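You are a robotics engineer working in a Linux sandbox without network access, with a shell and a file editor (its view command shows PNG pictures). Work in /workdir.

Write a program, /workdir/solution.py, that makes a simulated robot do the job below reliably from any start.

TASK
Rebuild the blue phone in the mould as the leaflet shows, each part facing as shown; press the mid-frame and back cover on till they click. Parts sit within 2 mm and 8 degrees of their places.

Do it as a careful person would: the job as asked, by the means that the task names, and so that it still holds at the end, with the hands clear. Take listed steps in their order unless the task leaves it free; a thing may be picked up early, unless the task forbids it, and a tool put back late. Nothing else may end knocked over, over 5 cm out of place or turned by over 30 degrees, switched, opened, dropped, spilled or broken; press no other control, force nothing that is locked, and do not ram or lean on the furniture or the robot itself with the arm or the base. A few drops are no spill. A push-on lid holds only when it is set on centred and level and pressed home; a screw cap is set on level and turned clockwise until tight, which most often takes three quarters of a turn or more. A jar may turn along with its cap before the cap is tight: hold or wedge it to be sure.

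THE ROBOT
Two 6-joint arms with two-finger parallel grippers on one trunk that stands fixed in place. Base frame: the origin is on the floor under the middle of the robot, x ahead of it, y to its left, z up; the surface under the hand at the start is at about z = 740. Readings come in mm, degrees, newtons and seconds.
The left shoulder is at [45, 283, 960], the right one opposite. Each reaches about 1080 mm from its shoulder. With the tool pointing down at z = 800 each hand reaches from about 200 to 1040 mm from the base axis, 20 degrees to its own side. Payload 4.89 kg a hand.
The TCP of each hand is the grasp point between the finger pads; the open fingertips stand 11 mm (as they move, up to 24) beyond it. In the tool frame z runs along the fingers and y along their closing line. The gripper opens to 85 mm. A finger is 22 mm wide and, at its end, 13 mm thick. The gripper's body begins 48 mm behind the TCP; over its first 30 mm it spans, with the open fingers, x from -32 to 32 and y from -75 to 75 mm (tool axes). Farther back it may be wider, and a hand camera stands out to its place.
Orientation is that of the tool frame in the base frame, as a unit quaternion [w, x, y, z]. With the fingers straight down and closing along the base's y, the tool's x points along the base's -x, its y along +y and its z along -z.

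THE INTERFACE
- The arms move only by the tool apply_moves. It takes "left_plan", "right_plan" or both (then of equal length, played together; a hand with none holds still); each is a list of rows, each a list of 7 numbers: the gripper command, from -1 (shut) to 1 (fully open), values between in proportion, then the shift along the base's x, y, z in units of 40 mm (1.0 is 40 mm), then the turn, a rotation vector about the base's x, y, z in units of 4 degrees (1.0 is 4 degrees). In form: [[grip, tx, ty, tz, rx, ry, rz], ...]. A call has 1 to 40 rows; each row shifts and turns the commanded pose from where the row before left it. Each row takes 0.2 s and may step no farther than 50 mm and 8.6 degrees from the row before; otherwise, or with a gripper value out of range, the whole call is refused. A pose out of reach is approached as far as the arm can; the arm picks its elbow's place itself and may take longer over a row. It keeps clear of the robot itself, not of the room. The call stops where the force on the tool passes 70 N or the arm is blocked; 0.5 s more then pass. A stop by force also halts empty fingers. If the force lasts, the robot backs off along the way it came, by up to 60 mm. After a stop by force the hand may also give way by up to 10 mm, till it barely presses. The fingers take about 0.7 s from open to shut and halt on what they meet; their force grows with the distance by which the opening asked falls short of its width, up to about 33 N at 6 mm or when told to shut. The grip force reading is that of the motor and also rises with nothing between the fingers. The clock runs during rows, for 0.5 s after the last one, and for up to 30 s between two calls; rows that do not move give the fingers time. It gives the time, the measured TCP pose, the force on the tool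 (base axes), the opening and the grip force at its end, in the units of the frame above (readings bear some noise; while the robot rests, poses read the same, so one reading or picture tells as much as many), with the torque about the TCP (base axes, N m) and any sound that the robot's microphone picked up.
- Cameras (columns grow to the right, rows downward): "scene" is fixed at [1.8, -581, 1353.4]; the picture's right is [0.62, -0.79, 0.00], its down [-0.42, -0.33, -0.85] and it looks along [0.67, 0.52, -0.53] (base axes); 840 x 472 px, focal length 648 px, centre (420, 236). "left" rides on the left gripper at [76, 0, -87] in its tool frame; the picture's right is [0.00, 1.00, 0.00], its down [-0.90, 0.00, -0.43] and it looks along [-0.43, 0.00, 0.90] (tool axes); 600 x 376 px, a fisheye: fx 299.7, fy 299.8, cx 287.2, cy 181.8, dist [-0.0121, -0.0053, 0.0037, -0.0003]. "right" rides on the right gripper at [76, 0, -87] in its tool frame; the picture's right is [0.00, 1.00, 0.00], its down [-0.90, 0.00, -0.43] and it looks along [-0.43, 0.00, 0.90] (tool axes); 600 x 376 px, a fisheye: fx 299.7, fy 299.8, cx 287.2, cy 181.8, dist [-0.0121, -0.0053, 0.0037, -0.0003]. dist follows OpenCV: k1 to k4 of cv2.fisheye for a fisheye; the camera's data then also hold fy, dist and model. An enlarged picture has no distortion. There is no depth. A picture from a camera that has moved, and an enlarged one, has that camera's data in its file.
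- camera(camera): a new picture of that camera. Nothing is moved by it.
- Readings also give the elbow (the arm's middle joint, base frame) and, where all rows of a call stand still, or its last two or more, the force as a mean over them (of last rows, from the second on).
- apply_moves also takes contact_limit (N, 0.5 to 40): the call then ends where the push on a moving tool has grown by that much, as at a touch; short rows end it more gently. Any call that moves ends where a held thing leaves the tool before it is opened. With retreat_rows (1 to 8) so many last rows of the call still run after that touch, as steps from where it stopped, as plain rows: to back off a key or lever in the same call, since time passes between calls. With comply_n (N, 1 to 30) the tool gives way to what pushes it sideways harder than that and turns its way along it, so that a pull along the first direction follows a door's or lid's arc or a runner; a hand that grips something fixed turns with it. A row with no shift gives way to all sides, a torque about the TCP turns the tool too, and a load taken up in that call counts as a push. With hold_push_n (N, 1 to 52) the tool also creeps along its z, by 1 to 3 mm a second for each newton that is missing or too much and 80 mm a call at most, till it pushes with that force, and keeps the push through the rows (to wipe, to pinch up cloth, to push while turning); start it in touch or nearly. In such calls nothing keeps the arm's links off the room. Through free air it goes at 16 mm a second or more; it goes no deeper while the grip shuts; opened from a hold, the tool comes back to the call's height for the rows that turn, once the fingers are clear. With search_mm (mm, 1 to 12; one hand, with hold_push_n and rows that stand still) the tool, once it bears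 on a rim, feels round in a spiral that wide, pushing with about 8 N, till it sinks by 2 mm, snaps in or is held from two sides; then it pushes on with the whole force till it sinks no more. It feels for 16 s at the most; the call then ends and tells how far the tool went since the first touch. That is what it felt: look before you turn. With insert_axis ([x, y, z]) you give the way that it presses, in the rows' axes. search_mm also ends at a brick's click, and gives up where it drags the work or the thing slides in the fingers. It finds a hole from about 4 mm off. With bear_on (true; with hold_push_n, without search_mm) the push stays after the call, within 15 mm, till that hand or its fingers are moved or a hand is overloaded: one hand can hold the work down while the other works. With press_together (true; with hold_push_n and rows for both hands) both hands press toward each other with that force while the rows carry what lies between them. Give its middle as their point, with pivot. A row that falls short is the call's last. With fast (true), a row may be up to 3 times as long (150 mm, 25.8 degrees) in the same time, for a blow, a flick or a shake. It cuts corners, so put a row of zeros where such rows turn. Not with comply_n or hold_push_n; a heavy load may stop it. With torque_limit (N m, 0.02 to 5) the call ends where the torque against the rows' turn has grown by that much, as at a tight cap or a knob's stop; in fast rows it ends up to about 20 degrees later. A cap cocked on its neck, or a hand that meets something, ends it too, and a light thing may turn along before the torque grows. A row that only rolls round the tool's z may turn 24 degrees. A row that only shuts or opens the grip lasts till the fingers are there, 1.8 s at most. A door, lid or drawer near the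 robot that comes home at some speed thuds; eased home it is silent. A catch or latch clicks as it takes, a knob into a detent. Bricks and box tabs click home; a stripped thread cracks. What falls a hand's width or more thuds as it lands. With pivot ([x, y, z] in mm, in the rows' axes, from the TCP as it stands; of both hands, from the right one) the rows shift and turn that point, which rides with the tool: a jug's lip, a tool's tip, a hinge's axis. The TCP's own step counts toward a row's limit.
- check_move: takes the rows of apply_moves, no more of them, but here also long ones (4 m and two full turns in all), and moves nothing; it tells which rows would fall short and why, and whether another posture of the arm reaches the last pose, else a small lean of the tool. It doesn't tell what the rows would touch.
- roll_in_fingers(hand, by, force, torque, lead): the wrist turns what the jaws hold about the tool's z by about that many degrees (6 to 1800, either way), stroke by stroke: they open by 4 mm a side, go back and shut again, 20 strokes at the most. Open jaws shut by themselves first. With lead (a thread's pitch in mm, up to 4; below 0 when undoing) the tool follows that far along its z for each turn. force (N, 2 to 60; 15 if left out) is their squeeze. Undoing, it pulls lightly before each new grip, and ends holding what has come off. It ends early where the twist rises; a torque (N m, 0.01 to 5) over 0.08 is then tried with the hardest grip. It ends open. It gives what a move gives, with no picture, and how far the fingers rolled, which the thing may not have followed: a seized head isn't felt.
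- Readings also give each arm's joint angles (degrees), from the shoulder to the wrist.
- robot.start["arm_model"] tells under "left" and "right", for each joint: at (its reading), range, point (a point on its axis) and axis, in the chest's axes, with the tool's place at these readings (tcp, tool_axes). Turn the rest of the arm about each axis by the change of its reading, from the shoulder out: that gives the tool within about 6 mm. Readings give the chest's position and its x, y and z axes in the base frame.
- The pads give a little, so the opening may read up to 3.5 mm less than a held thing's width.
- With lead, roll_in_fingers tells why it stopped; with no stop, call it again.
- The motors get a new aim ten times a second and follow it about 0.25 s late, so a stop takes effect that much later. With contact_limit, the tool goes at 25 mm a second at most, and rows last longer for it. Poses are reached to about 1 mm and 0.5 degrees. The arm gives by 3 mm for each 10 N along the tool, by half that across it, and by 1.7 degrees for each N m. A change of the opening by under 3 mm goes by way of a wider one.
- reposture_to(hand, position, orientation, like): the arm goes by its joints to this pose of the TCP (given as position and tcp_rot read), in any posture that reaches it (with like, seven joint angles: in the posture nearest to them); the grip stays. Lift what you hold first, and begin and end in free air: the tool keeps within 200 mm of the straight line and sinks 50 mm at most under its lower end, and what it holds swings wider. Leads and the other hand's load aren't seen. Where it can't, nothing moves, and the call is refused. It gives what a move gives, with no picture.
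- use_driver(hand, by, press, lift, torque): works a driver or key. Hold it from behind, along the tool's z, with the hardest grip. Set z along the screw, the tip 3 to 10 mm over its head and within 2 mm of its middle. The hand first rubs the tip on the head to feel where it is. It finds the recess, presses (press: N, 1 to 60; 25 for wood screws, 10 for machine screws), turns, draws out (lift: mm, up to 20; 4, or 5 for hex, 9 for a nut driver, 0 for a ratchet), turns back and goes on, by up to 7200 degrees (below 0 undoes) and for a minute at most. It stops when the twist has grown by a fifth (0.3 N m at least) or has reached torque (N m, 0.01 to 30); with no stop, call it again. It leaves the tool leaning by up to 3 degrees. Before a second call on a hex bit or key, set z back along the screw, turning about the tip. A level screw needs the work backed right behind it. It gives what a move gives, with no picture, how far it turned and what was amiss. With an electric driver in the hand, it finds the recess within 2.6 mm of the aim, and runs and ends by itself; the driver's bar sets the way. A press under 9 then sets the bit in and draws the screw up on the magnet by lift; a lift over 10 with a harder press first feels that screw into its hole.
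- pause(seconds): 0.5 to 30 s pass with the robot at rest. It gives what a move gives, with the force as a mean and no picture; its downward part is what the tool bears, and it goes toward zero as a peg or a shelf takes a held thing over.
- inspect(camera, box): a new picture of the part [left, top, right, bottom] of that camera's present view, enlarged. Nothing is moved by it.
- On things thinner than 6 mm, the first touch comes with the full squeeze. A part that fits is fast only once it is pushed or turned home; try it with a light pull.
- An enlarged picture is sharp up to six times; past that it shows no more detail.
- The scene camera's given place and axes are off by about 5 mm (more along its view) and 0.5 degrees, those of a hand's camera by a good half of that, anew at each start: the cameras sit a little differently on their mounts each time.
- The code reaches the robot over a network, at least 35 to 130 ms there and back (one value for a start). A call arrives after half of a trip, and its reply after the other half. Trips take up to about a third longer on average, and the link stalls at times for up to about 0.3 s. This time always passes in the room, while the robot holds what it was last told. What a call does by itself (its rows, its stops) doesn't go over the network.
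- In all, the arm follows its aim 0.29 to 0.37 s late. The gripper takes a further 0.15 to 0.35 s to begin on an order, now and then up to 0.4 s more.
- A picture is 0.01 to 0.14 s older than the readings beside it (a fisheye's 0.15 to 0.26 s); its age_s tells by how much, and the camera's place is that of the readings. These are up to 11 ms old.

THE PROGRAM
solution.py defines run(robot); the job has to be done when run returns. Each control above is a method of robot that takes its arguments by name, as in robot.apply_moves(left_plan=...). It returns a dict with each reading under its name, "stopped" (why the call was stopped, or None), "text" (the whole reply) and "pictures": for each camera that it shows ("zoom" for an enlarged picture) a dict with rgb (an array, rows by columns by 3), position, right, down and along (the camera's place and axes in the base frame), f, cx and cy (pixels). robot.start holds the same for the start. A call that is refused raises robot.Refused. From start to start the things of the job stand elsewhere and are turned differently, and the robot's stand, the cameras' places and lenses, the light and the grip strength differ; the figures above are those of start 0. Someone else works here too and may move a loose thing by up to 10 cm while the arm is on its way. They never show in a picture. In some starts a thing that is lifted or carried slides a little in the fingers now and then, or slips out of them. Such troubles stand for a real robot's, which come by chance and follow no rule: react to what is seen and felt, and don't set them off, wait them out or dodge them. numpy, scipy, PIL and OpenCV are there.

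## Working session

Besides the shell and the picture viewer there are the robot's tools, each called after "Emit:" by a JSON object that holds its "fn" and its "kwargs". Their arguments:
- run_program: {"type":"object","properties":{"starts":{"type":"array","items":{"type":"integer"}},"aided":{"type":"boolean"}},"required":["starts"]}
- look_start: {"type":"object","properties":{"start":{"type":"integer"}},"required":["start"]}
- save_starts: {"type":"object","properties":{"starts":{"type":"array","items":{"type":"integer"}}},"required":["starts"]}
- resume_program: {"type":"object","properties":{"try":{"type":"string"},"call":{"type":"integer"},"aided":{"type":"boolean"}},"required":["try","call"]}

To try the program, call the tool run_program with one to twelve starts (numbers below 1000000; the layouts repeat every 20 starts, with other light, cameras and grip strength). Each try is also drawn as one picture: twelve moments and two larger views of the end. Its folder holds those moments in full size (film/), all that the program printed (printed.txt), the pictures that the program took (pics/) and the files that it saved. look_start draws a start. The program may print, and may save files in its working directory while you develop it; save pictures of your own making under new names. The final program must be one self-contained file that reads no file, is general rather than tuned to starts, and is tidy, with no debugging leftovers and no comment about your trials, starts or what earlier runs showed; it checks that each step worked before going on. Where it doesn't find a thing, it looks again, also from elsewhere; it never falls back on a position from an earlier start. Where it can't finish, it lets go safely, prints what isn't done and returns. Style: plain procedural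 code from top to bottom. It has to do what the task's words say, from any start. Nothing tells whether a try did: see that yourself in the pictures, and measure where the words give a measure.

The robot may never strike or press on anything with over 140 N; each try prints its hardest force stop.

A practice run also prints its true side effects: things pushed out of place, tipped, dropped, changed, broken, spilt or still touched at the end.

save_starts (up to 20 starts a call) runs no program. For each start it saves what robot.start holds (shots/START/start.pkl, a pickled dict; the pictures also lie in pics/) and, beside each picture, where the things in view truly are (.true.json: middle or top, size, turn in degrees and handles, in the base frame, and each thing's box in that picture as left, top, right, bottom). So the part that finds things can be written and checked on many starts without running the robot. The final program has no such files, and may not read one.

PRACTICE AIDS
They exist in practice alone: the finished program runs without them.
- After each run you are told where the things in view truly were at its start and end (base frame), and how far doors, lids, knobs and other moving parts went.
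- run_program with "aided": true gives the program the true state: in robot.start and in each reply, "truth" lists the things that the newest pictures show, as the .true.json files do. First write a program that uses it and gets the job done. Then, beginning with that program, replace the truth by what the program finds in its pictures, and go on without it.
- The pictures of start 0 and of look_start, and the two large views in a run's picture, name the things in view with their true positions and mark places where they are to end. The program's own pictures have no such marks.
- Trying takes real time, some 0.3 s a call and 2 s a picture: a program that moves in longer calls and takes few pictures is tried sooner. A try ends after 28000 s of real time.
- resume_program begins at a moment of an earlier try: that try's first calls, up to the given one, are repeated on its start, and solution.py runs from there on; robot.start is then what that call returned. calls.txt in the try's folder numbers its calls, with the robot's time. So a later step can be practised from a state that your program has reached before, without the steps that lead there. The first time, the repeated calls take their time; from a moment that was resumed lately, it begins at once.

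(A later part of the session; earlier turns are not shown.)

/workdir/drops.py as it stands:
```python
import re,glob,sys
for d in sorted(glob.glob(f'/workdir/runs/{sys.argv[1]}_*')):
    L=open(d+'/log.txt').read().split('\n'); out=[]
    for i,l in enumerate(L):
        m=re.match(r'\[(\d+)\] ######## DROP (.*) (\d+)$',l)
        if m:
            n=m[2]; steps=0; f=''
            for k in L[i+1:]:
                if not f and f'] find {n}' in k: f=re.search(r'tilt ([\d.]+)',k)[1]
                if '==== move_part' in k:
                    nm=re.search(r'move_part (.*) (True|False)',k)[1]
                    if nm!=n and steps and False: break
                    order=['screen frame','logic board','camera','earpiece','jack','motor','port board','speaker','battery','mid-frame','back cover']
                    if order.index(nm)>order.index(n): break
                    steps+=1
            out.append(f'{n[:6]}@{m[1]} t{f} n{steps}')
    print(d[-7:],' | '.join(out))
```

Emit:
{"fn": "run_program", "kwargs": {"starts": [33,42,45,47,52,56,58,66], "aided": true}}

```text
start 33: the program ran to its end; ended at 1802 s after 649 calls; force stops 0; side effects: none; picture: runs/045_start33/film.png
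truly, at the start (base frame, mm): pocketed screen frame middle [369.0, -158.0, 745.0], turned -6.0 degrees; blue logic board middle [391.0, 56.0, 751.0], turned -129.0 degrees; headphone jack module middle [440.0, -241.0, 745.0], turned 5.0 degrees; silver earpiece module middle [444.0, 17.0, 742.0], turned 48.0 degrees; square rear camera middle [466.0, -82.0, 752.0], turned -133.0 degrees; black and white loudspeaker middle [532.0, -259.0, 745.0], turned -94.0 degrees; green port board middle [358.0, -339.0, 742.0], turned -99.0 degrees; round vibration motor middle [568.0, -315.0, 745.0], turned 0.0 degrees; yellow-banded battery middle [345.0, 167.0, 748.0], turned -132.0 degrees; small mid-frame middle [454.0, 236.0, 749.0], turned -174.0 degrees; blue back cover middle [578.0, 188.0, 750.0], turned -94.0 degrees; leaflet middle [775.0, -59.0, 873.0], turned -88.0 degrees; orange narrow plug middle [427.0, 368.0, 743.0], turned -90.0 degrees; label feeder middle [411.0, -490.0, 777.0], turned -90.0 degrees; label middle [371.0, -490.0, 815.0], turned -90.0 degrees; orange wide plug middle [427.0, 432.0, 744.0], turned -90.0 degrees
truly, at the end (base frame, mm): pocketed screen frame middle [490.0, -50.0, 759.0], turned -90.0 degrees; blue logic board middle [518.0, -50.0, 761.0], turned -90.0 degrees; headphone jack module middle [540.0, -30.0, 761.0], turned -89.0 degrees; silver earpiece module middle [542.0, -50.0, 761.0], turned -91.0 degrees; square rear camera middle [540.0, -68.0, 762.0], turned -90.0 degrees; black and white loudspeaker middle [442.0, -33.0, 761.0], turned -90.0 degrees; green port board middle [443.0, -52.0, 761.0], turned -90.0 degrees; round vibration motor middle [440.0, -69.0, 761.0], turned 45.0 degrees; yellow-banded battery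 middle [478.0, -50.0, 761.0], turned -90.0 degrees; small mid-frame middle [490.0, -50.0, 762.0], turned -90.0 degrees; blue back cover middle [490.0, -50.0, 763.0], turned -90.0 degrees; label middle [371.0, -490.0, 815.0], turned -90.0 degrees; label feeder middle [411.0, -490.0, 777.0], turned -90.0 degrees; mailer left back ear middle [429.0, -690.0, 741.0], turned to 0.0 degrees (shut 90.0, open 0.0); white narrow plug middle [427.0, 498.0, 743.0], turned -90.0 degrees; mailer left inner wall middle [345.0, -618.0, 741.0], turned to 0.0 degrees (shut 90.0, open 0.0)
truly, parts that move: mailer left back ear turns from 90 (shut) to 0 (open) degrees: 0 at the start, 0 to 0 on the way, 0 at the end; mailer left inner wall turns from 90 (shut) to 0 (open) degrees: 0 at the start, 0 to 0 on the way, 0 at the end; mailer left wall top turns from 90 (shut) to 0 (open) degrees: 0 at the start, 0 to 0 on the way, 0 at the end
The phone is rebuilt.
calls 649 views 230 cpu 915 MB 281

start 42: the program ran to its end; ended at 1788 s after 620 calls; force stops 0; side effects: none; picture: runs/045_start42/film.png
truly, at the start (base frame, mm): pocketed screen frame middle [473.0, 130.0, 751.0], turned -53.0 degrees; blue logic board middle [630.0, 1.0, 751.0], turned -21.0 degrees; headphone jack module middle [674.0, 154.0, 745.0], turned 63.0 degrees; silver earpiece module middle [752.0, -70.0, 742.0], turned 159.0 degrees; square rear camera middle [741.0, -177.0, 743.0], turned -38.0 degrees; black and white loudspeaker middle [729.0, -115.0, 742.0], turned 142.0 degrees; green port board middle [734.0, 86.0, 742.0], turned -10.0 degrees; round vibration motor middle [647.0, -181.0, 745.0], turned -40.0 degrees; yellow-banded battery middle [603.0, 294.0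, 745.0], turned 148.0 degrees; small mid-frame middle [464.0, 327.0, 745.0], turned -93.0 degrees; blue back cover middle [737.0, 227.0, 750.0], turned 178.0 degrees; orange narrow plug middle [527.0, 468.0, 743.0], turned -90.0 degrees; orange wide plug middle [527.0, 532.0, 744.0], turned -90.0 degrees; orange test lead middle [421.0, 500.0, 742.0]; label middle [471.0, -390.0, 815.0], turned -90.0 degrees; leaflet middle [888.0, 52.0, 873.0], turned -89.0 degrees
truly, at the end (base frame, mm): pocketed screen frame middle [590.0, 50.0, 759.0], turned -90.0 degrees; blue logic board middle [617.0, 49.0, 761.0], turned -90.0 degrees; headphone jack module middle [639.0, 70.0, 761.0], turned -90.0 degrees; silver earpiece module middle [641.0, 50.0, 761.0], turned -90.0 degrees; square rear camera middle [640.0, 31.0, 762.0], turned -88.0 degrees; black and white loudspeaker middle [542.0, 67.0, 761.0], turned -90.0 degrees; green port board middle [542.0, 47.0, 761.0], turned -89.0 degrees; yellow-banded battery middle [577.0, 50.0, 761.0], turned -89.0 degrees; small mid-frame middle [590.0, 50.0, 762.0], turned -90.0 degrees; blue back cover middle [590.0, 50.0, 763.0], turned -90.0 degrees; mailer left outer wall middle [445.0, -582.0, 741.0], turned to -0.0 degrees (shut 90.0, open 0.0); mailer left wall top middle [445.0, -550.0, 741.0], turned to 0.0 degrees (shut 90.0, open 0.0); label middle [471.0, -390.0, 815.0], turned -90.0 degrees; white narrow plug middle [527.0, 598.0, 743.0], turned -90.0 degrees; mailer left back ear middle [529.0, -590.0, 741.0], turned to 0.0 degrees (shut 90.0, open 0.0); mailer left inner wall middle [445.0, -518.0, 741.0], turned to 0.0 degrees (shut 90.0, open 0.0)
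truly, parts that move: mailer left outer wall turns from 90 (shut) to 0 (open) degrees: -0 at the start, -0 to -0 on the way, -0 at the end; mailer left wall top turns from 90 (shut) to 0 (open) degrees: 0 at the start, 0 to 0 on the way, 0 at the end; mailer left back ear turns from 90 (shut) to 0 (open) degrees: 0 at the start, 0 to 0 on the way, 0 at the end; mailer left inner wall turns from 90 (shut) to 0 (open) degrees: 0 at the start, 0 to 0 on the way, 0 at the end
The phone is rebuilt.
calls 620 views 221 cpu 825 MB 274

start 45: the program ran to its end; ended at 2118 s after 690 calls; force stops 0; side effects: none; picture: runs/045_start45/film.png
truly, at the start (base frame, mm): pocketed screen frame middle [443.0, 103.0, 749.0], turned -57.0 degrees; blue logic board middle [398.0, 3.0, 742.0], turned -8.0 degrees; headphone jack module middle [567.0, 19.0, 751.0], turned 122.0 degrees; silver earpiece module middle [689.0, -60.0, 742.0], turned -57.0 degrees; square rear camera middle [540.0, -87.0, 746.0], turned -86.0 degrees; black and white loudspeaker middle [505.0, -92.0, 745.0], turned -147.0 degrees; green port board middle [627.0, -61.0, 745.0], turned 110.0 degrees; round vibration motor middle [655.0, 7.0, 742.0], turned 76.0 degrees; yellow-banded battery middle [676.0, 326.0, 744.0], turned 75.0 degrees; small mid-frame middle [422.0, 239.0, 750.0], turned -99.0 degrees; blue back cover middle [614.0, 147.0, 752.0], turned -158.0 degrees; label feeder middle [461.0, -390.0, 777.0], turned -90.0 degrees; label middle [421.0, -390.0, 815.0], turned -90.0 degrees; leaflet middle [830.0, 38.0, 873.0], turned -93.0 degrees; orange narrow plug middle [477.0, 468.0, 743.0], turned -90.0 degrees; orange wide plug middle [477.0, 532.0, 744.0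], turned -90.0 degrees
truly, at the end (base frame, mm): pocketed screen frame middle [540.0, 50.0, 759.0], turned -90.0 degrees; blue logic board middle [568.0, 51.0, 761.0], turned -90.0 degrees; headphone jack module middle [590.0, 70.0, 761.0], turned -90.0 degrees; silver earpiece module middle [592.0, 50.0, 761.0], turned -89.0 degrees; square rear camera middle [590.0, 32.0, 762.0], turned -90.0 degrees; black and white loudspeaker middle [493.0, 68.0, 761.0], turned -90.0 degrees; green port board middle [493.0, 48.0, 761.0], turned -90.0 degrees; yellow-banded battery middle [528.0, 50.0, 761.0], turned -90.0 degrees; small mid-frame middle [540.0, 50.0, 762.0], turned -90.0 degrees; blue back cover middle [540.0, 50.0, 763.0], turned -90.0 degrees; white narrow plug middle [477.0, 598.0, 743.0], turned -90.0 degrees; mailer left back ear middle [479.0, -590.0, 741.0], turned to 0.0 degrees (shut 90.0, open 0.0); mailer left outer wall middle [395.0, -582.0, 741.0], turned to -0.0 degrees (shut 90.0, open 0.0); orange wide plug middle [477.0, 532.0, 744.0], turned -90.0 degrees; label middle [421.0, -390.0, 815.0], turned -90.0 degrees; mailer left wall top middle [395.0, -550.0, 741.0], turned to 0.0 degrees (shut 90.0, open 0.0)
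truly, parts that move: mailer left back ear turns from 90 (shut) to 0 (open) degrees: 0 at the start, 0 to 0 on the way, 0 at the end; mailer left outer wall turns from 90 (shut) to 0 (open) degrees: -0 at the start, -0 to -0 on the way, -0 at the end; mailer left wall top turns from 90 (shut) to 0 (open) degrees: 0 at the start, 0 to 0 on the way, 0 at the end; mailer left inner wall turns from 90 (shut) to 0 (open) degrees: 0 at the start, 0 to 0 on the way, 0 at the end
The phone is rebuilt.
calls 690 views 241 cpu 1012 MB 284

start 47: the program ran to its end; ended at 1729 s after 623 calls; force stops 0; side effects: none; picture: runs/045_start47/film.png
truly, at the start (base frame, mm): pocketed screen frame middle [381.0, 196.0, 753.0], turned -47.0 degrees; blue logic board middle [334.0, 95.0, 742.0], turned -23.0 degrees; headphone jack module middle [349.0, 15.0, 742.0], turned 37.0 degrees; silver earpiece module middle [637.0, -29.0, 742.0], turned -125.0 degrees; square rear camera middle [372.0, 93.0, 743.0], turned 45.0 degrees; black and white loudspeaker middle [637.0, -159.0, 742.0], turned -128.0 degrees; green port board middle [439.0, -73.0, 745.0], turned -134.0 degrees; round vibration motor middle [503.0, 134.0, 751.0], turned -142.0 degrees; yellow-banded battery middle [601.0, 307.0, 750.0], turned 103.0 degrees; small mid-frame middle [442.0, 341.0, 752.0], turned -56.0 degrees; blue back cover middle [609.0, 129.0, 749.0], turned 29.0 degrees; orange narrow plug middle [427.0, 518.0, 743.0], turned -90.0 degrees; leaflet middle [786.0, 100.0, 873.0], turned -90.0 degrees; orange wide plug middle [427.0, 582.0, 744.0], turned -90.0 degrees; label middle [371.0, -340.0, 815.0], turned -90.0 degrees; label feeder middle [411.0, -340.0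, 777.0], turned -90.0 degrees
truly, at the end (base frame, mm): pocketed screen frame middle [490.0, 100.0, 759.0], turned -90.0 degrees; blue logic board middle [517.0, 99.0, 761.0], turned -90.0 degrees; headphone jack module middle [539.0, 120.0, 761.0], turned -90.0 degrees; silver earpiece module middle [541.0, 100.0, 761.0], turned -88.0 degrees; square rear camera middle [539.0, 81.0, 762.0], turned -90.0 degrees; black and white loudspeaker middle [442.0, 117.0, 761.0], turned -90.0 degrees; green port board middle [442.0, 97.0, 761.0], turned -89.0 degrees; round vibration motor middle [439.0, 80.0, 761.0], turned -16.0 degrees; yellow-banded battery middle [477.0, 100.0, 761.0], turned -89.0 degrees; small mid-frame middle [490.0, 100.0, 762.0], turned -90.0 degrees; blue back cover middle [490.0, 100.0, 763.0], turned -90.0 degrees; orange wide plug middle [427.0, 582.0, 744.0], turned -90.0 degrees; white narrow plug middle [427.0, 648.0, 743.0], turned -90.0 degrees; mailer back wall middle [431.0, -655.0, 741.0], turned to -0.0 degrees (shut 90.0, open 0.0); mailer left back ear middle [429.0, -540.0, 741.0], turned to 0.0 degrees (shut 90.0, open 0.0); orange narrow plug middle [427.0, 518.0, 743.0], turned -90.0 degrees
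truly, parts that move: mailer back wall turns from 90 (shut) to 0 (open) degrees: -0 at the start, -0 to -0 on the way, -0 at the end; mailer left back ear turns from 90 (shut) to 0 (open) degrees: 0 at the start, 0 to 0 on the way, 0 at the end; mailer left lid wing turns from 90 (shut) to 0 (open) degrees: 0 at the start, 0 to 0 on the way, 0 at the end; mailer lid turns from 90 (shut) to 0 (open) degrees: -0 at the start, -0 to -0 on the way, -0 at the end
The phone is rebuilt.
calls 623 views 225 cpu 820 MB 283

start 52: the program ran to its end; ended at 2887 s after 889 calls; force stops 0; side effects: none; picture: runs/045_start52/film.png
truly, at the start (base frame, mm): pocketed screen frame middle [391.0, 35.0, 749.0], turned 173.0 degrees; blue logic board middle [368.0, -172.0, 744.0], turned 146.0 degrees; headphone jack module middle [509.0, -291.0, 742.0], turned -126.0 degrees; silver earpiece module middle [513.0, -44.0, 751.0], turned 167.0 degrees; square rear camera middle [350.0, -114.0, 743.0], turned -20.0 degrees; black and white loudspeaker middle [487.0, -96.0, 745.0], turned -20.0 degrees; green port board middle [490.0, 34.0, 751.0], turned -2.0 degrees; round vibration motor middle [427.0, -286.0, 742.0], turned 113.0 degrees; yellow-banded battery middle [641.0, -9.0, 742.0], turned 54.0 degrees; small mid-frame middle [555.0, 132.0, 754.0], turned 113.0 degrees; blue back cover middle [623.0, 284.0, 746.0], turned 12.0 degrees; label feeder middle [411.0, -440.0, 777.0], turned -90.0 degrees; label middle [371.0, -440.0, 815.0], turned -90.0 degrees; orange narrow plug middle [427.0, 418.0, 743.0], turned -90.0 degrees; orange wide plug middle [427.0, 482.0, 744.0], turned -90.0 degrees; leaflet middle [792.0, -21.0, 873.0], turned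 -89.0 degrees
truly, at the end (base frame, mm): pocketed screen frame middle [451.0, -12.0, 760.0], turned -85.0 degrees; blue logic board middle [478.0, -9.0, 762.0], turned -85.0 degrees; headphone jack module middle [498.0, 13.0, 761.0], turned -85.0 degrees; silver earpiece module middle [502.0, -7.0, 761.0], turned -85.0 degrees; square rear camera middle [502.0, -26.0, 763.0], turned -85.0 degrees; black and white loudspeaker middle [402.0, 2.0, 764.0], turned -85.0 degrees; green port board middle [403.0, -18.0, 764.0], turned -85.0 degrees; round vibration motor middle [401.0, -35.0, 764.0], turned 140.0 degrees; yellow-banded battery middle [438.0, -13.0, 763.0], turned -85.0 degrees; small mid-frame middle [414.0, 305.0, 743.0], turned -90.0 degrees; blue back cover middle [623.0, 284.0, 746.0], turned 12.0 degrees; label middle [371.0, -440.0, 815.0], turned -90.0 degrees; mailer left back ear middle [429.0, -640.0, 741.0], turned to 0.0 degrees (shut 90.0, open 0.0); white narrow plug middle [427.0, 548.0, 743.0], turned -90.0 degrees; label feeder middle [411.0, -440.0, 777.0], turned -90.0 degrees; mailer left lid wing middle [516.0, -652.0, 741.0], turned to 0.0 degrees (shut 90.0, open 0.0)
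truly, parts that move: mailer left back ear turns from 90 (shut) to 0 (open) degrees: 0 at the start, 0 to 0 on the way, 0 at the end; mailer left lid wing turns from 90 (shut) to 0 (open) degrees: 0 at the start, 0 to 0 on the way, 0 at the end; mailer left wall top turns from 90 (shut) to 0 (open) degrees: 0 at the start, 0 to 0 on the way, 0 at the end; mailer left inner wall turns from 90 (shut) to 0 (open) degrees: 0 at the start, 0 to 0 on the way, 0 at the end
Stopped: the screen frame was not found. Not done: screen frame, mid-frame, back cover
calls 889 views 333 cpu 1600 MB 332

start 56: the program ran to its end; ended at 2225 s after 752 calls; force stops 0; side effects: none; picture: runs/045_start56/film.png
truly, at the start (base frame, mm): pocketed screen frame middle [381.0, 26.0, 750.0], turned -34.0 degrees; blue logic board middle [581.0, -94.0, 748.0], turned -114.0 degrees; headphone jack module middle [529.0, -212.0, 745.0], turned 105.0 degrees; silver earpiece module middle [637.0, -165.0, 742.0], turned 0.0 degrees; square rear camera middle [562.0, -339.0, 743.0], turned 178.0 degrees; black and white loudspeaker middle [486.0, -4.0, 751.0], turned -141.0 degrees; green port board middle [629.0, 0.0, 742.0], turned 30.0 degrees; round vibration motor middle [637.0, -118.0, 742.0], turned 109.0 degrees; yellow-banded battery middle [567.0, 132.0, 750.0], turned 140.0 degrees; small mid-frame middle [450.0, 237.0, 745.0], turned 65.0 degrees; blue back cover middle [415.0, -159.0, 750.0], turned 29.0 degrees; label feeder middle [411.0, -490.0, 777.0], turned -90.0 degrees; label middle [371.0, -490.0, 815.0], turned -90.0 degrees; leaflet middle [768.0, -103.0, 873.0], turned -87.0 degrees; mailer left lid wing middle [516.0, -702.0, 741.0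], turned to 0.0 degrees (shut 90.0, open 0.0); mailer left back ear middle [429.0, -690.0, 741.0], turned to 0.0 degrees (shut 90.0, open 0.0)
truly, at the end (base frame, mm): pocketed screen frame middle [490.0, -50.0, 759.0], turned -90.0 degrees; blue logic board middle [517.0, -50.0, 761.0], turned -90.0 degrees; headphone jack module middle [539.0, -30.0, 761.0], turned -90.0 degrees; silver earpiece module middle [542.0, -50.0, 761.0], turned 92.0 degrees; square rear camera middle [540.0, -68.0, 762.0], turned -90.0 degrees; black and white loudspeaker middle [442.0, -33.0, 761.0], turned 91.0 degrees; green port board middle [442.0, -53.0, 761.0], turned -90.0 degrees; yellow-banded battery middle [477.0, -50.0, 761.0], turned -89.0 degrees; small mid-frame middle [490.0, -50.0, 762.0], turned -90.0 degrees; blue back cover middle [490.0, -50.0, 763.0], turned -90.0 degrees; label middle [371.0, -490.0, 815.0], turned -90.0 degrees; label feeder middle [411.0, -490.0, 777.0], turned -90.0 degrees; mailer left back ear middle [429.0, -690.0, 741.0], turned to 0.0 degrees (shut 90.0, open 0.0); white narrow plug middle [427.0, 498.0, 743.0], turned -90.0 degrees; mailer left inner wall middle [345.0, -618.0, 741.0], turned to 0.0 degrees (shut 90.0, open 0.0); mailer left wall top middle [345.0, -650.0, 741.0], turned to 0.0 degrees (shut 90.0, open 0.0)
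truly, parts that move: mailer left lid wing turns from 90 (shut) to 0 (open) degrees: 0 at the start, 0 to 0 on the way, 0 at the end; mailer left back ear turns from 90 (shut) to 0 (open) degrees: 0 at the start, 0 to 0 on the way, 0 at the end; mailer left inner wall turns from 90 (shut) to 0 (open) degrees: 0 at the start, 0 to 0 on the way, 0 at the end; mailer left wall top turns from 90 (shut) to 0 (open) degrees: 0 at the start, 0 to 0 on the way, 0 at the end
The phone is rebuilt.
calls 752 views 263 cpu 994 MB 287

start 58: the program ran to its end; ended at 3018 s after 954 calls; force stops 0; side effects: none; picture: runs/045_start58/film.png
truly, at the start (base frame, mm): pocketed screen frame middle [370.0, 86.0, 751.0], turned -131.0 degrees; blue logic board middle [506.0, -141.0, 745.0], turned 123.0 degrees; headphone jack module middle [498.0, -295.0, 742.0], turned -144.0 degrees; silver earpiece module middle [474.0, 110.0, 745.0], turned 158.0 degrees; square rear camera middle [642.0, 39.0, 743.0], turned 11.0 degrees; black and white loudspeaker middle [370.0, -104.0, 742.0], turned -37.0 degrees; green port board middle [617.0, -110.0, 742.0], turned -158.0 degrees; round vibration motor middle [404.0, -134.0, 745.0], turned 53.0 degrees; yellow-banded battery middle [551.0, 315.0, 742.0], turned 63.0 degrees; small mid-frame middle [394.0, 305.0, 743.0], turned -95.0 degrees; blue back cover middle [582.0, 171.0, 752.0], turned 146.0 degrees; leaflet middle [786.0, -48.0, 873.0], turned -86.0 degrees; wiring chart middle [774.0, 640.0, 873.0], turned -90.0 degrees; orange narrow plug middle [427.0, 418.0, 743.0], turned -90.0 degrees; label feeder middle [411.0, -440.0, 777.0], turned -90.0 degrees; label middle [371.0, -440.0, 815.0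], turned -90.0 degrees
truly, at the end (base frame, mm): pocketed screen frame middle [500.0, -2.0, 760.0], turned -93.0 degrees; blue logic board middle [528.0, -3.0, 763.0], turned -93.0 degrees; headphone jack module middle [551.0, 16.0, 763.0], turned -92.0 degrees; silver earpiece module middle [552.0, -4.0, 763.0], turned -92.0 degrees; square rear camera middle [549.0, -23.0, 764.0], turned -92.0 degrees; black and white loudspeaker middle [454.0, 18.0, 761.0], turned -93.0 degrees; green port board middle [453.0, -2.0, 761.0], turned -92.0 degrees; round vibration motor middle [449.0, -19.0, 761.0], turned 70.0 degrees; yellow-banded battery middle [487.0, -1.0, 762.0], turned -93.0 degrees; small mid-frame middle [520.0, 245.0, 752.0], turned -78.0 degrees; blue back cover middle [582.0, 171.0, 752.0], turned 146.0 degrees; label middle [371.0, -440.0, 815.0], turned -90.0 degrees; mailer left back ear middle [429.0, -640.0, 741.0], turned to 0.0 degrees (shut 90.0, open 0.0); label feeder middle [411.0, -440.0, 777.0], turned -90.0 degrees; white narrow plug middle [427.0, 548.0, 743.0], turned -90.0 degrees; mailer left lid wing middle [515.0, -652.0, 741.0], turned to 0.0 degrees (shut 90.0, open 0.0)
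truly, parts that move: mailer left back ear turns from 90 (shut) to 0 (open) degrees: 0 at the start, 0 to 0 on the way, 0 at the end; mailer left lid wing turns from 90 (shut) to 0 (open) degrees: 0 at the start, 0 to 0 on the way, 0 at the end; mailer left wall top turns from 90 (shut) to 0 (open) degrees: 0 at the start, 0 to 0 on the way, 0 at the end; mailer left inner wall turns from 90 (shut) to 0 (open) degrees: 0 at the start, 0 to 0 on the way, 0 at the end
Stopped: the screen frame was not found. Not done: screen frame, mid-frame, back cover
calls 954 views 386 cpu 1558 MB 311

start 66: the program ran to its end; ended at 1927 s after 680 calls; force stops 0; side effects: none; picture: runs/045_start66/film.png
truly, at the start (base frame, mm): pocketed screen frame middle [698.0, -17.0, 748.0], turned -177.0 degrees; blue logic board middle [580.0, -76.0, 744.0], turned -24.0 degrees; headphone jack module middle [463.0, -293.0, 742.0], turned 47.0 degrees; silver earpiece module middle [591.0, -196.0, 745.0], turned 81.0 degrees; square rear camera middle [678.0, -214.0, 746.0], turned -116.0 degrees; black and white loudspeaker middle [458.0, -57.0, 742.0], turned 5.0 degrees; green port board middle [690.0, -309.0, 742.0], turned -29.0 degrees; round vibration motor middle [592.0, -141.0, 745.0], turned 52.0 degrees; yellow-banded battery middle [712.0, 86.0, 752.0], turned 74.0 degrees; small mid-frame middle [482.0, 214.0, 749.0], turned 10.0 degrees; blue back cover middle [481.0, 102.0, 750.0], turned -93.0 degrees; label middle [471.0, -440.0, 815.0], turned -90.0 degrees; label feeder middle [511.0, -440.0, 777.0], turned -90.0 degrees; mailer left inner wall middle [445.0, -568.0, 741.0], turned to 0.0 degrees (shut 90.0, open 0.0); mailer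 left wall top middle [445.0, -600.0, 741.0], turned to 0.0 degrees (shut 90.0, open 0.0); mailer left back ear middle [529.0, -640.0, 741.0], turned to 0.0 degrees (shut 90.0, open 0.0)
truly, at the end (base frame, mm): pocketed screen frame middle [590.0, 0.0, 759.0], turned -90.0 degrees; blue logic board middle [618.0, 0.0, 761.0], turned -90.0 degrees; headphone jack module middle [640.0, 20.0, 761.0], turned -89.0 degrees; silver earpiece module middle [641.0, -1.0, 761.0], turned 89.0 degrees; square rear camera middle [640.0, -19.0, 762.0], turned -90.0 degrees; black and white loudspeaker middle [543.0, 18.0, 761.0], turned 90.0 degrees; green port board middle [543.0, -2.0, 761.0], turned -90.0 degrees; yellow-banded battery middle [578.0, 0.0, 761.0], turned -90.0 degrees; small mid-frame middle [590.0, 0.0, 762.0], turned -90.0 degrees; blue back cover middle [590.0, 0.0, 763.0], turned -90.0 degrees; label middle [471.0, -440.0, 815.0], turned -90.0 degrees; mailer left wall top middle [445.0, -600.0, 741.0], turned to 0.0 degrees (shut 90.0, open 0.0); mailer left outer wall middle [445.0, -632.0, 741.0], turned to -0.0 degrees (shut 90.0, open 0.0); mailer left inner wall middle [445.0, -568.0, 741.0], turned to 0.0 degrees (shut 90.0, open 0.0); mailer left back ear middle [529.0, -640.0, 741.0], turned to 0.0 degrees (shut 90.0, open 0.0); mailer left front ear middle [361.0, -640.0, 741.0], turned to -0.0 degrees (shut 90.0, open 0.0)
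truly, parts that move: mailer left inner wall turns from 90 (shut) to 0 (open) degrees: 0 at the start, 0 to 0 on the way, 0 at the end; mailer left wall top turns from 90 (shut) to 0 (open) degrees: 0 at the start, 0 to 0 on the way, 0 at the end; mailer left back ear turns from 90 (shut) to 0 (open) degrees: 0 at the start, 0 to 0 on the way, 0 at the end; mailer left outer wall turns from 90 (shut) to 0 (open) degrees: -0 at the start, -0 to -0 on the way, -0 at the end; mailer left front ear turns from 90 (shut) to 0 (open) degrees: -0 at the start, -0 to -0 on the way, -0 at the end
The phone is rebuilt.
calls 680 views 258 cpu 835 MB 285
```

```bash
cd /workdir; python drops.py 045 | cut -c1-200; for s in 52 58; do echo == $s; n=$(grep -n "DROP mid" runs/045_start$s/log.txt | head -1 | cut -d: -f1); tail -n +$n runs/045_start$s/log.txt | grep -E "DROP|====|choose_|push_part|drag_part|\] pick|lay_down|\] find|misplaced.*screen frame s|stop (push|drag)|recognise.*screen|misplaced \[" | cut -c1-215 | head -62; done
```

```text
start33 screen@154 t18.7 n1 | mid-fr@404 t21.7 n10 | mid-fr@510 t6.8 n2 | back c@582 t24.4 n2
start42 screen@145 t23.6 n2 | mid-fr@405 t24.7 n9 | mid-fr@479 t24.7 n4 | back c@565 t13.5 n2
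start45 screen@178 t16.5 n3 | mid-fr@448 t25.0 n12 | mid-fr@501 t22.5 n9 | back c@630 t1.8 n1
start47 screen@151 t23.5 n4 | mid-fr@431 t20.9 n6 | mid-fr@483 t21.7 n4 | back c@573 t11.6 n2
start52 screen@168 t16.5 n3 | mid-fr@544 t9.1 n10 | mid-fr@585 t24.6 n8
start56 screen@167 t22.5 n3 | mid-fr@463 t25.0 n12 | mid-fr@556 t24.8 n6 | back c@679 t25.7 n3
start58 screen@133 t7.5 n6 | mid-fr@445 t24.3 n8 | mid-fr@508 t24.4 n4
start66 screen@241 t16.8 n2 | mid-fr@492 t21.4 n4 | mid-fr@544 t3.0 n1 | back c@631 t24.6 n2
== 52
[544] ######## DROP mid-frame 43
[552] find mid-frame [508.85  47.44 761.58] yaw -56.7 tilt 9.1 ([512.0, 47.0, 762.0], -56.0, 10) cpu 615
[552] ==== move_part mid-frame False clock 1538.3
[552] choose_grasp left mid-frame ('width 56.0 pitch 0.0 roll 0.0 slide 0.0 rise 1.2 bite 4.7 length 19.0 grounded 0.0 cramp 0.0 leaflet 0.0 flush 0.0 cost 13.0', 'INDIRECT', 'wrist 61 lean 9')
[552] choose_drag left mid-frame ('cost 21.8', array([ 8.9 , 15.65,  0.  ]), array([0.  , 0.  , 4.11]))
[561] pick mid-frame (True, array([ -0.09,  -0.44,   0.02,  -0.92,   1.43, -90.12])) 53.000000000000114 55.9 12.6
[563] lay_down mid-frame [-305.45    9.57   10.09] True
[569] find mid-frame [496.   304.6  742.96] yaw -89.8 tilt 0.0 ([497.0, 306.0, 743.0], -90.0, 0) cpu 696
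[573]     misplaced v 204 screen frame s0.72 c0.65 [-0.21 -0.05  0.11 -0.   -0.06  0.2 ] ([490.0, 0.0, 759.0], -90.0, 0)
[573]       dev misplaced screen frame side 0.39 h 0.08..0.14 [-0.17  0.13  0.11 -0.   -0.06  0.16]
[573] misplaced []
[573] ==== move_part mid-frame True clock 1623.8
[573] choose_grasp left mid-frame ('width 56.0 pitch 0.0 roll 0.0 slide 0.0 rise 1.2 bite 4.7 length 19.0 grounded 0.0 cramp 0.0 leaflet 0.0 flush 0.0 cost 3.3', 'direct', 'wrist -1 lean 0')
[582] pick mid-frame (True, array([  0.05,  -0.42,  -1.07,   0.19,   0.78, -90.1 ])) 53.00000000000006 55.8 12.6
[585] ######## DROP mid-frame 52
[593] find mid-frame [488.26  48.68 754.74] yaw -89.9 tilt 24.6 ([488.0, 48.0, 755.0], -90.0, 25) cpu 713
[593] ==== move_part mid-frame False clock 1669.2
[593] choose_grasp left mid-frame None
[593] choose_drag left mid-frame ('cost 56.8', array([-18.  ,  -0.12,   0.  ]), array([0.  , 0.  , 8.27]))
[593] choose_grasp left mid-frame ('width 53.5 pitch 0.0 roll -24.0 slide 48.0 rise 2.7 bite 2.9 length 17.9 grounded 1.0 cramp 0.0 leaflet 0.0 flush 0.0 cost 37.7', 'INDIRECT', 'wrist 34 lean 1')
[593] choose_grasp left mid-frame ('width 55.4 pitch 0.0 roll -16.0 slide 48.0 rise 4.7 bite 1.1 length 17.9 grounded 1.0 cramp 0.0 leaflet 0.0 flush 0.0 cost 50.1', 'INDIRECT', 'wrist 32 lean 9')
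[593] choose_grasp left mid-frame ('width 53.5 pitch 0.0 roll -24.0 slide -48.0 rise 2.2 bite 3.4 length 17.9 grounded 1.0 cramp 0.0 leaflet 0.0 flush 0.0 cost 21.9', 'INDIRECT', 'wrist 24 lean 1')
[593] choose_grasp left mid-frame ('width 55.4 pitch 0.0 roll -16.0 slide -51.0 rise 3.7 bite 2.1 length 14.9 grounded 1.0 cramp 0.0 leaflet 0.0 flush 0.0 cost 42.9', 'INDIRECT', 'wrist 25 lean 9')
[593] choose_push left mid-frame ('cost 26.3', array([54.  ,  0.09, -0.  ]), array([-73.08,  -0.13,  -4.94]))
[597] push_part
[601] find mid-frame [487.43  49.16 754.42] yaw -89.8 tilt 24.7 ([488.0, 48.0, 755.0], -90.0, 25) cpu 788
[601] ==== move_part mid-frame False clock 1715.8
[601] choose_grasp left mid-frame None
[601] choose_drag left mid-frame ('cost 57.0', array([-18.  ,  -0.12,   0.  ]), array([0. , 0. , 8.3]))
[601] choose_grasp left mid-frame ('width 53.5 pitch 0.0 roll -24.0 slide 48.0 rise 2.7 bite 2.9 length 17.9 grounded 1.0 cramp 0.0 leaflet 0.0 flush 0.0 cost 37.7', 'INDIRECT', 'wrist 34 lean 1')
[601] choose_grasp left mid-frame ('width 55.4 pitch 0.0 roll -16.0 slide 48.0 rise 4.7 bite 1.1 length 17.9 grounded 1.0 cramp 0.0 leaflet 0.0 flush 0.0 cost 50.1', 'INDIRECT', 'wrist 33 lean 9')
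[601] choose_grasp left mid-frame ('width 53.5 pitch 0.0 roll -24.0 slide -48.0 rise 3.2 bite 2.4 length 17.9 grounded 1.0 cramp 0.0 leaflet 0.0 flush 0.0 cost 41.4', 'INDIRECT', 'wrist 24 lean 1')
[601] choose_grasp left mid-frame ('width 55.4 pitch 0.0 roll -16.0 slide -51.0 rise 4.7 bite 1.1 length 14.9 grounded 1.0 cramp 0.0 leaflet 0.0 flush 0.0 cost 50.4', 'INDIRECT', 'wrist 25 lean 9')
[601] choose_push left mid-frame ('cost 42.1', array([-54.  ,  -0.14,  -0.  ]), array([73.01,  0.19, -4.62]))
[608] push_part
[612] find mid-frame [435.37  37.15 755.85] yaw -78.8 tilt 27.8 ([435.0, 37.0, 756.0], -79.0, 28) cpu 854
[612] ==== move_part mid-frame False clock 1767.7
[612] choose_grasp left mid-frame ('width 55.4 pitch 0.0 roll -16.0 slide 27.0 rise 1.7 bite 3.9 length 19.0 grounded 1.0 cramp 0.0 leaflet 0.0 flush 0.0 cost 19.0', 'INDIRECT', 'wrist 45 lean 12')
[612] choose_drag left mid-frame ('cost 58.6', array([-18.  ,  -0.12,   0.  ]), array([0.  , 0.  , 9.27]))
[617] pick mid-frame None 60.44313350407535 60.6 0.2
[621] find mid-frame [435.03  37.47 755.78] yaw -79.6 tilt 27.4 ([435.0, 38.0, 756.0], -79.0, 28) cpu 916
[621] ==== move_part mid-frame False clock 1815.7
[621] choose_grasp left mid-frame ('width 55.4 pitch 0.0 roll 16.0 slide -27.0 rise 1.7 bite 3.9 length 19.0 grounded 1.0 cramp 0.0 leaflet 0.0 flush 0.0 cost 19.6', 'INDIRECT', 'wrist -136 lean 11')
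[621] choose_drag left mid-frame ('cost 59.2', array([-18.  ,  -0.12,   0.  ]), array([0.  , 0.  , 8.93]))
[626] pick mid-frame None 60.44313350407532 60.9 0.1
[630] find mid-frame [435.31  36.17 755.43] yaw -79.6 tilt 27.2 ([435.0, 38.0, 756.0], -80.0, 28) cpu 981
[630] ==== move_part mid-frame False clock 1863.4
[630] choose_grasp left mid-frame ('width 55.4 pitch 0.0 roll -16.0 slide 39.0 rise 2.2 bite 3.4 length 19.0 grounded 1.0 cramp 0.0 leaflet 0.0 flush 0.0 cost 20.4', 'INDIRECT', 'wrist 46 lean 11')
[630] choose_drag left mid-frame ('cost 58.3', array([-15.65,   8.9 ,   0.  ]), array([0.  , 0.  , 9.13]))
[630] choose_grasp left mid-frame ('width 55.4 pitch 0.0 roll -16.0 slide 0.0 rise 2.2 bite 3.4 length 19.0 grounded 1.0 cramp 0.0 leaflet 0.0 flush 0.0 cost 16.3', 'INDIRECT', 'wrist 46 lean 11')
[630] choose_grasp left mid-frame ('width 55.4 pitch 0.0 roll -16.0 slide 18.0 rise 2.2 bite 3.4 length 19.0 grounded 1.0 cramp 0.0 leaflet 0.0 flush 0.0 cost 18.4', 'INDIRECT', 'wrist 45 lean 11')
[630] choose_grasp left mid-frame ('width 54.6 pitch 0.0 roll -20.0 slide 57.0 rise 2.2 bite 3.5 length 8.9 grounded 1.0 cramp 0.0 leaflet 0.0 flush 0.0 cost 25.3', 'INDIRECT', 'wrist 45 lean 7')
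[630] choose_push left mid-frame ('cost 21.9', array([-43.28,  -7.95,  -0.  ]), array([72.53,  9.26,  5.35]))
[636] pick mid-frame None 60.44313350407535 61.0 0.1
[640] find mid-frame [435.01  39.85 755.21] yaw -78.6 tilt 22.9 ([434.0, 41.0, 754.0], -78.0, 23) cpu 1045
[640] ==== move_part mid-frame False clock 1910.7
[640] choose_grasp left mid-frame ('width 56.3 pitch 0.0 roll 8.0 slide -39.0 rise 1.7 bite 4.1 length 19.0 grounded 1.0 cramp 0.0 leaflet 0.0 flush 0.0 cost 19.7', 'INDIRECT', 'wrist -134 lean 15')
[640] choose_drag left mid-frame ('cost 47.8', array([-15.53,  -9.1 ,   0.  ]), array([0.  , 2.  , 7.12]))
[649] pick mid-frame (np.False_, array([-38.09,  -0.63,  -0.45,   5.86,  -6.42,  90.6 ])) 53.269174490144366 53.3 0.0
[655] find mid-frame [434.95  40.78 755.66] yaw -77.7 tilt 27.6 ([435.0, 41.0, 756.0], -78.0, 28) cpu 1097
[655] ==== move_part mid-frame False clock 1967.7
[655] choose_grasp left mid-frame ('width 55.4 pitch 0.0 roll -16.0 slide 51.0 rise 2.2 bite 3.6 length 14.9 grounded 1.0 cramp 0.0 leaflet 0.0 flush 0.0 cost 21.7', 'INDIRECT', 'wrist 48 lean 12')
== 58
[445] ######## DROP mid-frame 37
[453] find mid-frame [481.45  49.22 754.54] yaw -89.6 tilt 24.3 ([482.0, 49.0, 754.0], -90.0, 25) cpu 437
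[453] ==== move_part mid-frame False clock 1129.4
[453] choose_grasp left mid-frame None
[453] choose_drag left mid-frame ('cost 56.7', array([-18.  ,   0.06,   0.  ]), array([0.  , 0.  , 8.22]))
[453] choose_grasp left mid-frame ('width 53.5 pitch 0.0 roll -24.0 slide 48.0 rise 2.2 bite 3.4 length 17.9 grounded 1.0 cramp 0.0 leaflet 0.0 flush 0.0 cost 22.0', 'INDIRECT', 'wrist 35 lean 0')
[453] choose_grasp left mid-frame ('width 53.5 pitch 0.0 roll -24.0 slide 60.0 rise 2.2 bite 3.4 length 5.9 grounded 1.0 cramp 2.0 leaflet 0.0 flush 0.0 cost 27.4', 'INDIRECT', 'wrist 34 lean 0')
[453] choose_grasp left mid-frame ('width 53.5 pitch 0.0 roll -24.0 slide -54.0 rise 3.2 bite 2.4 length 11.9 grounded 1.0 cramp 0.0 leaflet 0.0 flush 0.0 cost 42.0', 'INDIRECT', 'wrist 24 lean 0')
[453] choose_grasp left mid-frame ('width 55.4 pitch 0.0 roll -16.0 slide -57.0 rise 4.7 bite 1.1 length 8.9 grounded 1.0 cramp 0.0 leaflet 0.0 flush 0.0 cost 51.0', 'INDIRECT', 'wrist 25 lean 8')
[453] choose_push left mid-frame ('cost 26.3', array([-54.  ,  -0.41,  -0.  ]), array([73.07,  0.56, -4.74]))
[460] push_part
[464] find mid-frame [430.99  47.23 754.55] yaw -89.7 tilt 24.8 ([432.0, 49.0, 754.0], -90.0, 25) cpu 492
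[464] ==== move_part mid-frame False clock 1180.6
[464] choose_grasp left mid-frame ('width 53.5 pitch 0.0 roll -24.0 slide 48.0 rise 2.7 bite 2.9 length 17.9 grounded 1.0 cramp 0.0 leaflet 0.0 flush 0.0 cost 37.7', 'INDIRECT', 'wrist 35 lean 1')
[464] choose_drag left mid-frame ('cost 56.9', array([18.  , -0.06,  0.  ]), array([0.  , 0.  , 8.28]))
[464] choose_grasp left mid-frame ('width 56.0 pitch 0.0 roll -12.0 slide 45.0 rise 2.2 bite 3.5 length 19.0 grounded 1.0 cramp 0.0 leaflet 0.0 flush 0.0 cost 20.0', 'INDIRECT', 'wrist 38 lean 13')
[464] choose_grasp left mid-frame ('width 53.5 pitch 0.0 roll -24.0 slide 12.0 rise 2.7 bite 2.6 length 19.0 grounded 1.0 cramp 0.0 leaflet 0.0 flush 0.0 cost 36.0', 'INDIRECT', 'wrist 34 lean 1')
[464] choose_grasp left mid-frame None
[464] choose_grasp left mid-frame ('width 55.4 pitch 0.0 roll -16.0 slide 51.0 rise 4.2 bite 1.6 length 14.9 grounded 1.0 cramp 0.0 leaflet 0.0 flush 0.0 cost 46.7', 'INDIRECT', 'wrist 33 lean 9')
[464] choose_push left mid-frame ('cost 24.3', array([-54.  ,  -0.28,  -0.  ]), array([73.02,  0.37,  1.25]))
[471] push_part
[475] find mid-frame [382.85  22.27 754.53] yaw -66.2 tilt 24.4 ([383.0, 23.0, 754.0], -66.0, 25) cpu 551
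[475] ==== move_part mid-frame False clock 1232.5
[475] choose_grasp left mid-frame ('width 56.0 pitch 0.0 roll -12.0 slide 0.0 rise 2.2 bite 3.5 length 19.0 grounded 1.0 cramp 0.0 leaflet 0.0 flush 0.0 cost 15.6', 'INDIRECT', 'wrist 60 lean 12')
[475] choose_drag left mid-frame ('cost 43.1', array([-18.  ,   0.06,   0.  ]), array([0.  , 0.  , 8.53]))
[484] pick mid-frame (True, array([  1.43,  -0.31,   3.72,  -9.04,  -9.11, -89.42])) 52.99254903237704 56.2 5.0
[486] lay_down mid-frame [-304.71  -76.41   12.5 ] True
[492] find mid-frame [415.51 303.08 742.96] yaw -90.4 tilt 0.0 ([416.0, 305.0, 743.0], -90.0, 0) cpu 591
[496]     misplaced v 188 screen frame s0.77 c0.64 [ 0.05 -0.27  0.05  0.14  0.13  0.34] ([490.0, 0.0, 759.0], -90.0, 0)
[496]       dev misplaced screen frame side 0.55 h -0.14..0.25 [-0.18 -0.5   0.05  0.14  0.13  0.03]
[496] misplaced []
[496] ==== move_part mid-frame True clock 1314.3
[496] choose_grasp left mid-frame ('width 56.0 pitch 0.0 roll 0.0 slide 0.0 rise 1.2 bite 4.7 length 19.0 grounded 0.0 cramp 0.0 leaflet 0.0 flush 0.0 cost 3.3', 'direct', 'wrist -2 lean 0')
[505] pick mid-frame (True, array([ -1.67,   0.28,  -0.87,   0.17,   0.33, -89.88])) 53.00000000000006 56.0 7.4
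[508] ######## DROP mid-frame 48
[516] find mid-frame [485.96  49.12 754.59] yaw -88.2 tilt 24.4 ([486.0, 50.0, 754.0], -88.0, 25) cpu 602
[516] ==== move_part mid-frame False clock 1353.1
[516] choose_grasp left mid-frame None
[516] choose_drag left mid-frame ('cost 56.8', array([18.  , -0.06,  0.  ]), array([0.  , 0.  , 8.28]))
[516] choose_grasp left mid-frame ('width 53.5 pitch 0.0 roll -24.0 slide 48.0 rise 2.7 bite 2.9 length 17.9 grounded 1.0 cramp 0.0 leaflet 0.0 flush 0.0 cost 37.7', 'INDIRECT', 'wrist 36 lean 0')
[516] choose_grasp left mid-frame ('width 55.4 pitch 0.0 roll -16.0 slide 48.0 rise 4.2 bite 1.6 length 17.9 grounded 1.0 cramp 0.0 leaflet 0.0 flush 0.0 cost 46.4', 'INDIRECT', 'wrist 35 lean 8')
[516] choose_grasp left mid-frame ('width 53.5 pitch 0.0 roll -24.0 slide -51.0 rise 2.7 bite 2.9 length 14.9 grounded 1.0 cramp 0.0 leaflet 0.0 flush 0.0 cost 37.9', 'INDIRECT', 'wrist 25 lean 0')
[516] choose_grasp left mid-frame ('width 55.4 pitch 0.0 roll -16.0 slide -54.0 rise 4.2 bite 1.6 length 11.9 grounded 1.0 cramp 0.0 leaflet 0.0 flush 0.0 cost 46.9', 'INDIRECT', 'wrist 26 lean 8')
[516] choose_push left mid-frame ('cost 42.3', array([53.97,  1.74, -0.  ]), array([-72.99,  -2.35,   1.21]))
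[523] push_part
[527] find mid-frame [535.68  47.76 754.73] yaw -89.0 tilt 26.6 ([536.0, 47.0, 755.0], -89.0, 27) cpu 653
[527] ==== move_part mid-frame False clock 1407.3
[527] choose_grasp left mid-frame ('width 52.2 pitch 0.0 roll -28.0 slide -54.0 rise 3.2 bite 2.2 length 11.9 grounded 1.0 cramp 0.0 leaflet 0.0 flush 0.0 cost 43.9', 'INDIRECT', 'wrist 25 lean 1')
[527] choose_drag left mid-frame ('cost 57.8', array([-18.  ,   0.06,   0.  ]), array([0. , 0. , 8.3]))
[527] choose_grasp left mid-frame None
[527] choose_grasp left mid-frame ('width 54.6 pitch 0.0 roll -20.0 slide -63.0 rise 4.7 bite 1.0 length 2.9 grounded 1.0 cramp 0.0 leaflet 0.0 flush 0.0 cost 57.4', 'INDIRECT', 'wrist 26 lean 7')
[527] choose_grasp left mid-frame ('width 52.2 pitch 0.0 roll -28.0 slide 0.0 rise 3.2 bite 2.0 length 19.0 grounded 1.0 cramp 0.0 leaflet 0.0 flush 0.0 cost 40.6', 'INDIRECT', 'wrist 25 lean 1')
[527] choose_grasp left mid-frame ('width 52.2 pitch 0.0 roll -28.0 slide -24.0 rise 3.2 bite 2.0 length 19.0 grounded 1.0 cramp 0.0 leaflet 0.0 flush 0.0 cost 43.0', 'INDIRECT', 'wrist 25 lean 1')
[527] choose_push left mid-frame ('cost 44.3', array([-53.99,  -0.92,  -0.  ]), array([73.03,  1.24, -4.93]))
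[536] pick mid-frame (True, array([-54.33,  -1.37,  10.56, -22.58, -22.21, -87.56])) 49.191473842397365 51.1 3.5
[537] lay_down mid-frame [-248.35   89.2    38.1 ] False
[543] find mid-frame [519.72 245.47 752.13] yaw -78.8 tilt 12.3 ([520.0, 245.0, 752.0], -78.0, 12) cpu 739
[547]     misplaced v 204 screen frame s0.39 c0.19 [ 1.41  0.03  1.1   1.3  -0.27 -2.69] ([500.0, -2.0, 760.0], -93.0, 1)
[547]       dev misplaced screen frame side 4.28 h -0.34..2.54 [ 1.23 -0.46  1.1   1.3  -0.27 -2.66]
[547] misplaced ['screen frame']
[551]     misplaced v 206 screen frame s0.43 c0.21 [ 1.52  0.16  1.07  1.28 -0.4  -2.66] ([500.0, -2.0, 760.0], -93.0, 1)
[551]       dev misplaced screen frame side 4.29 h -0.41..2.54 [ 1.34 -0.34  1.07  1.28 -0.4  -2.63]
```

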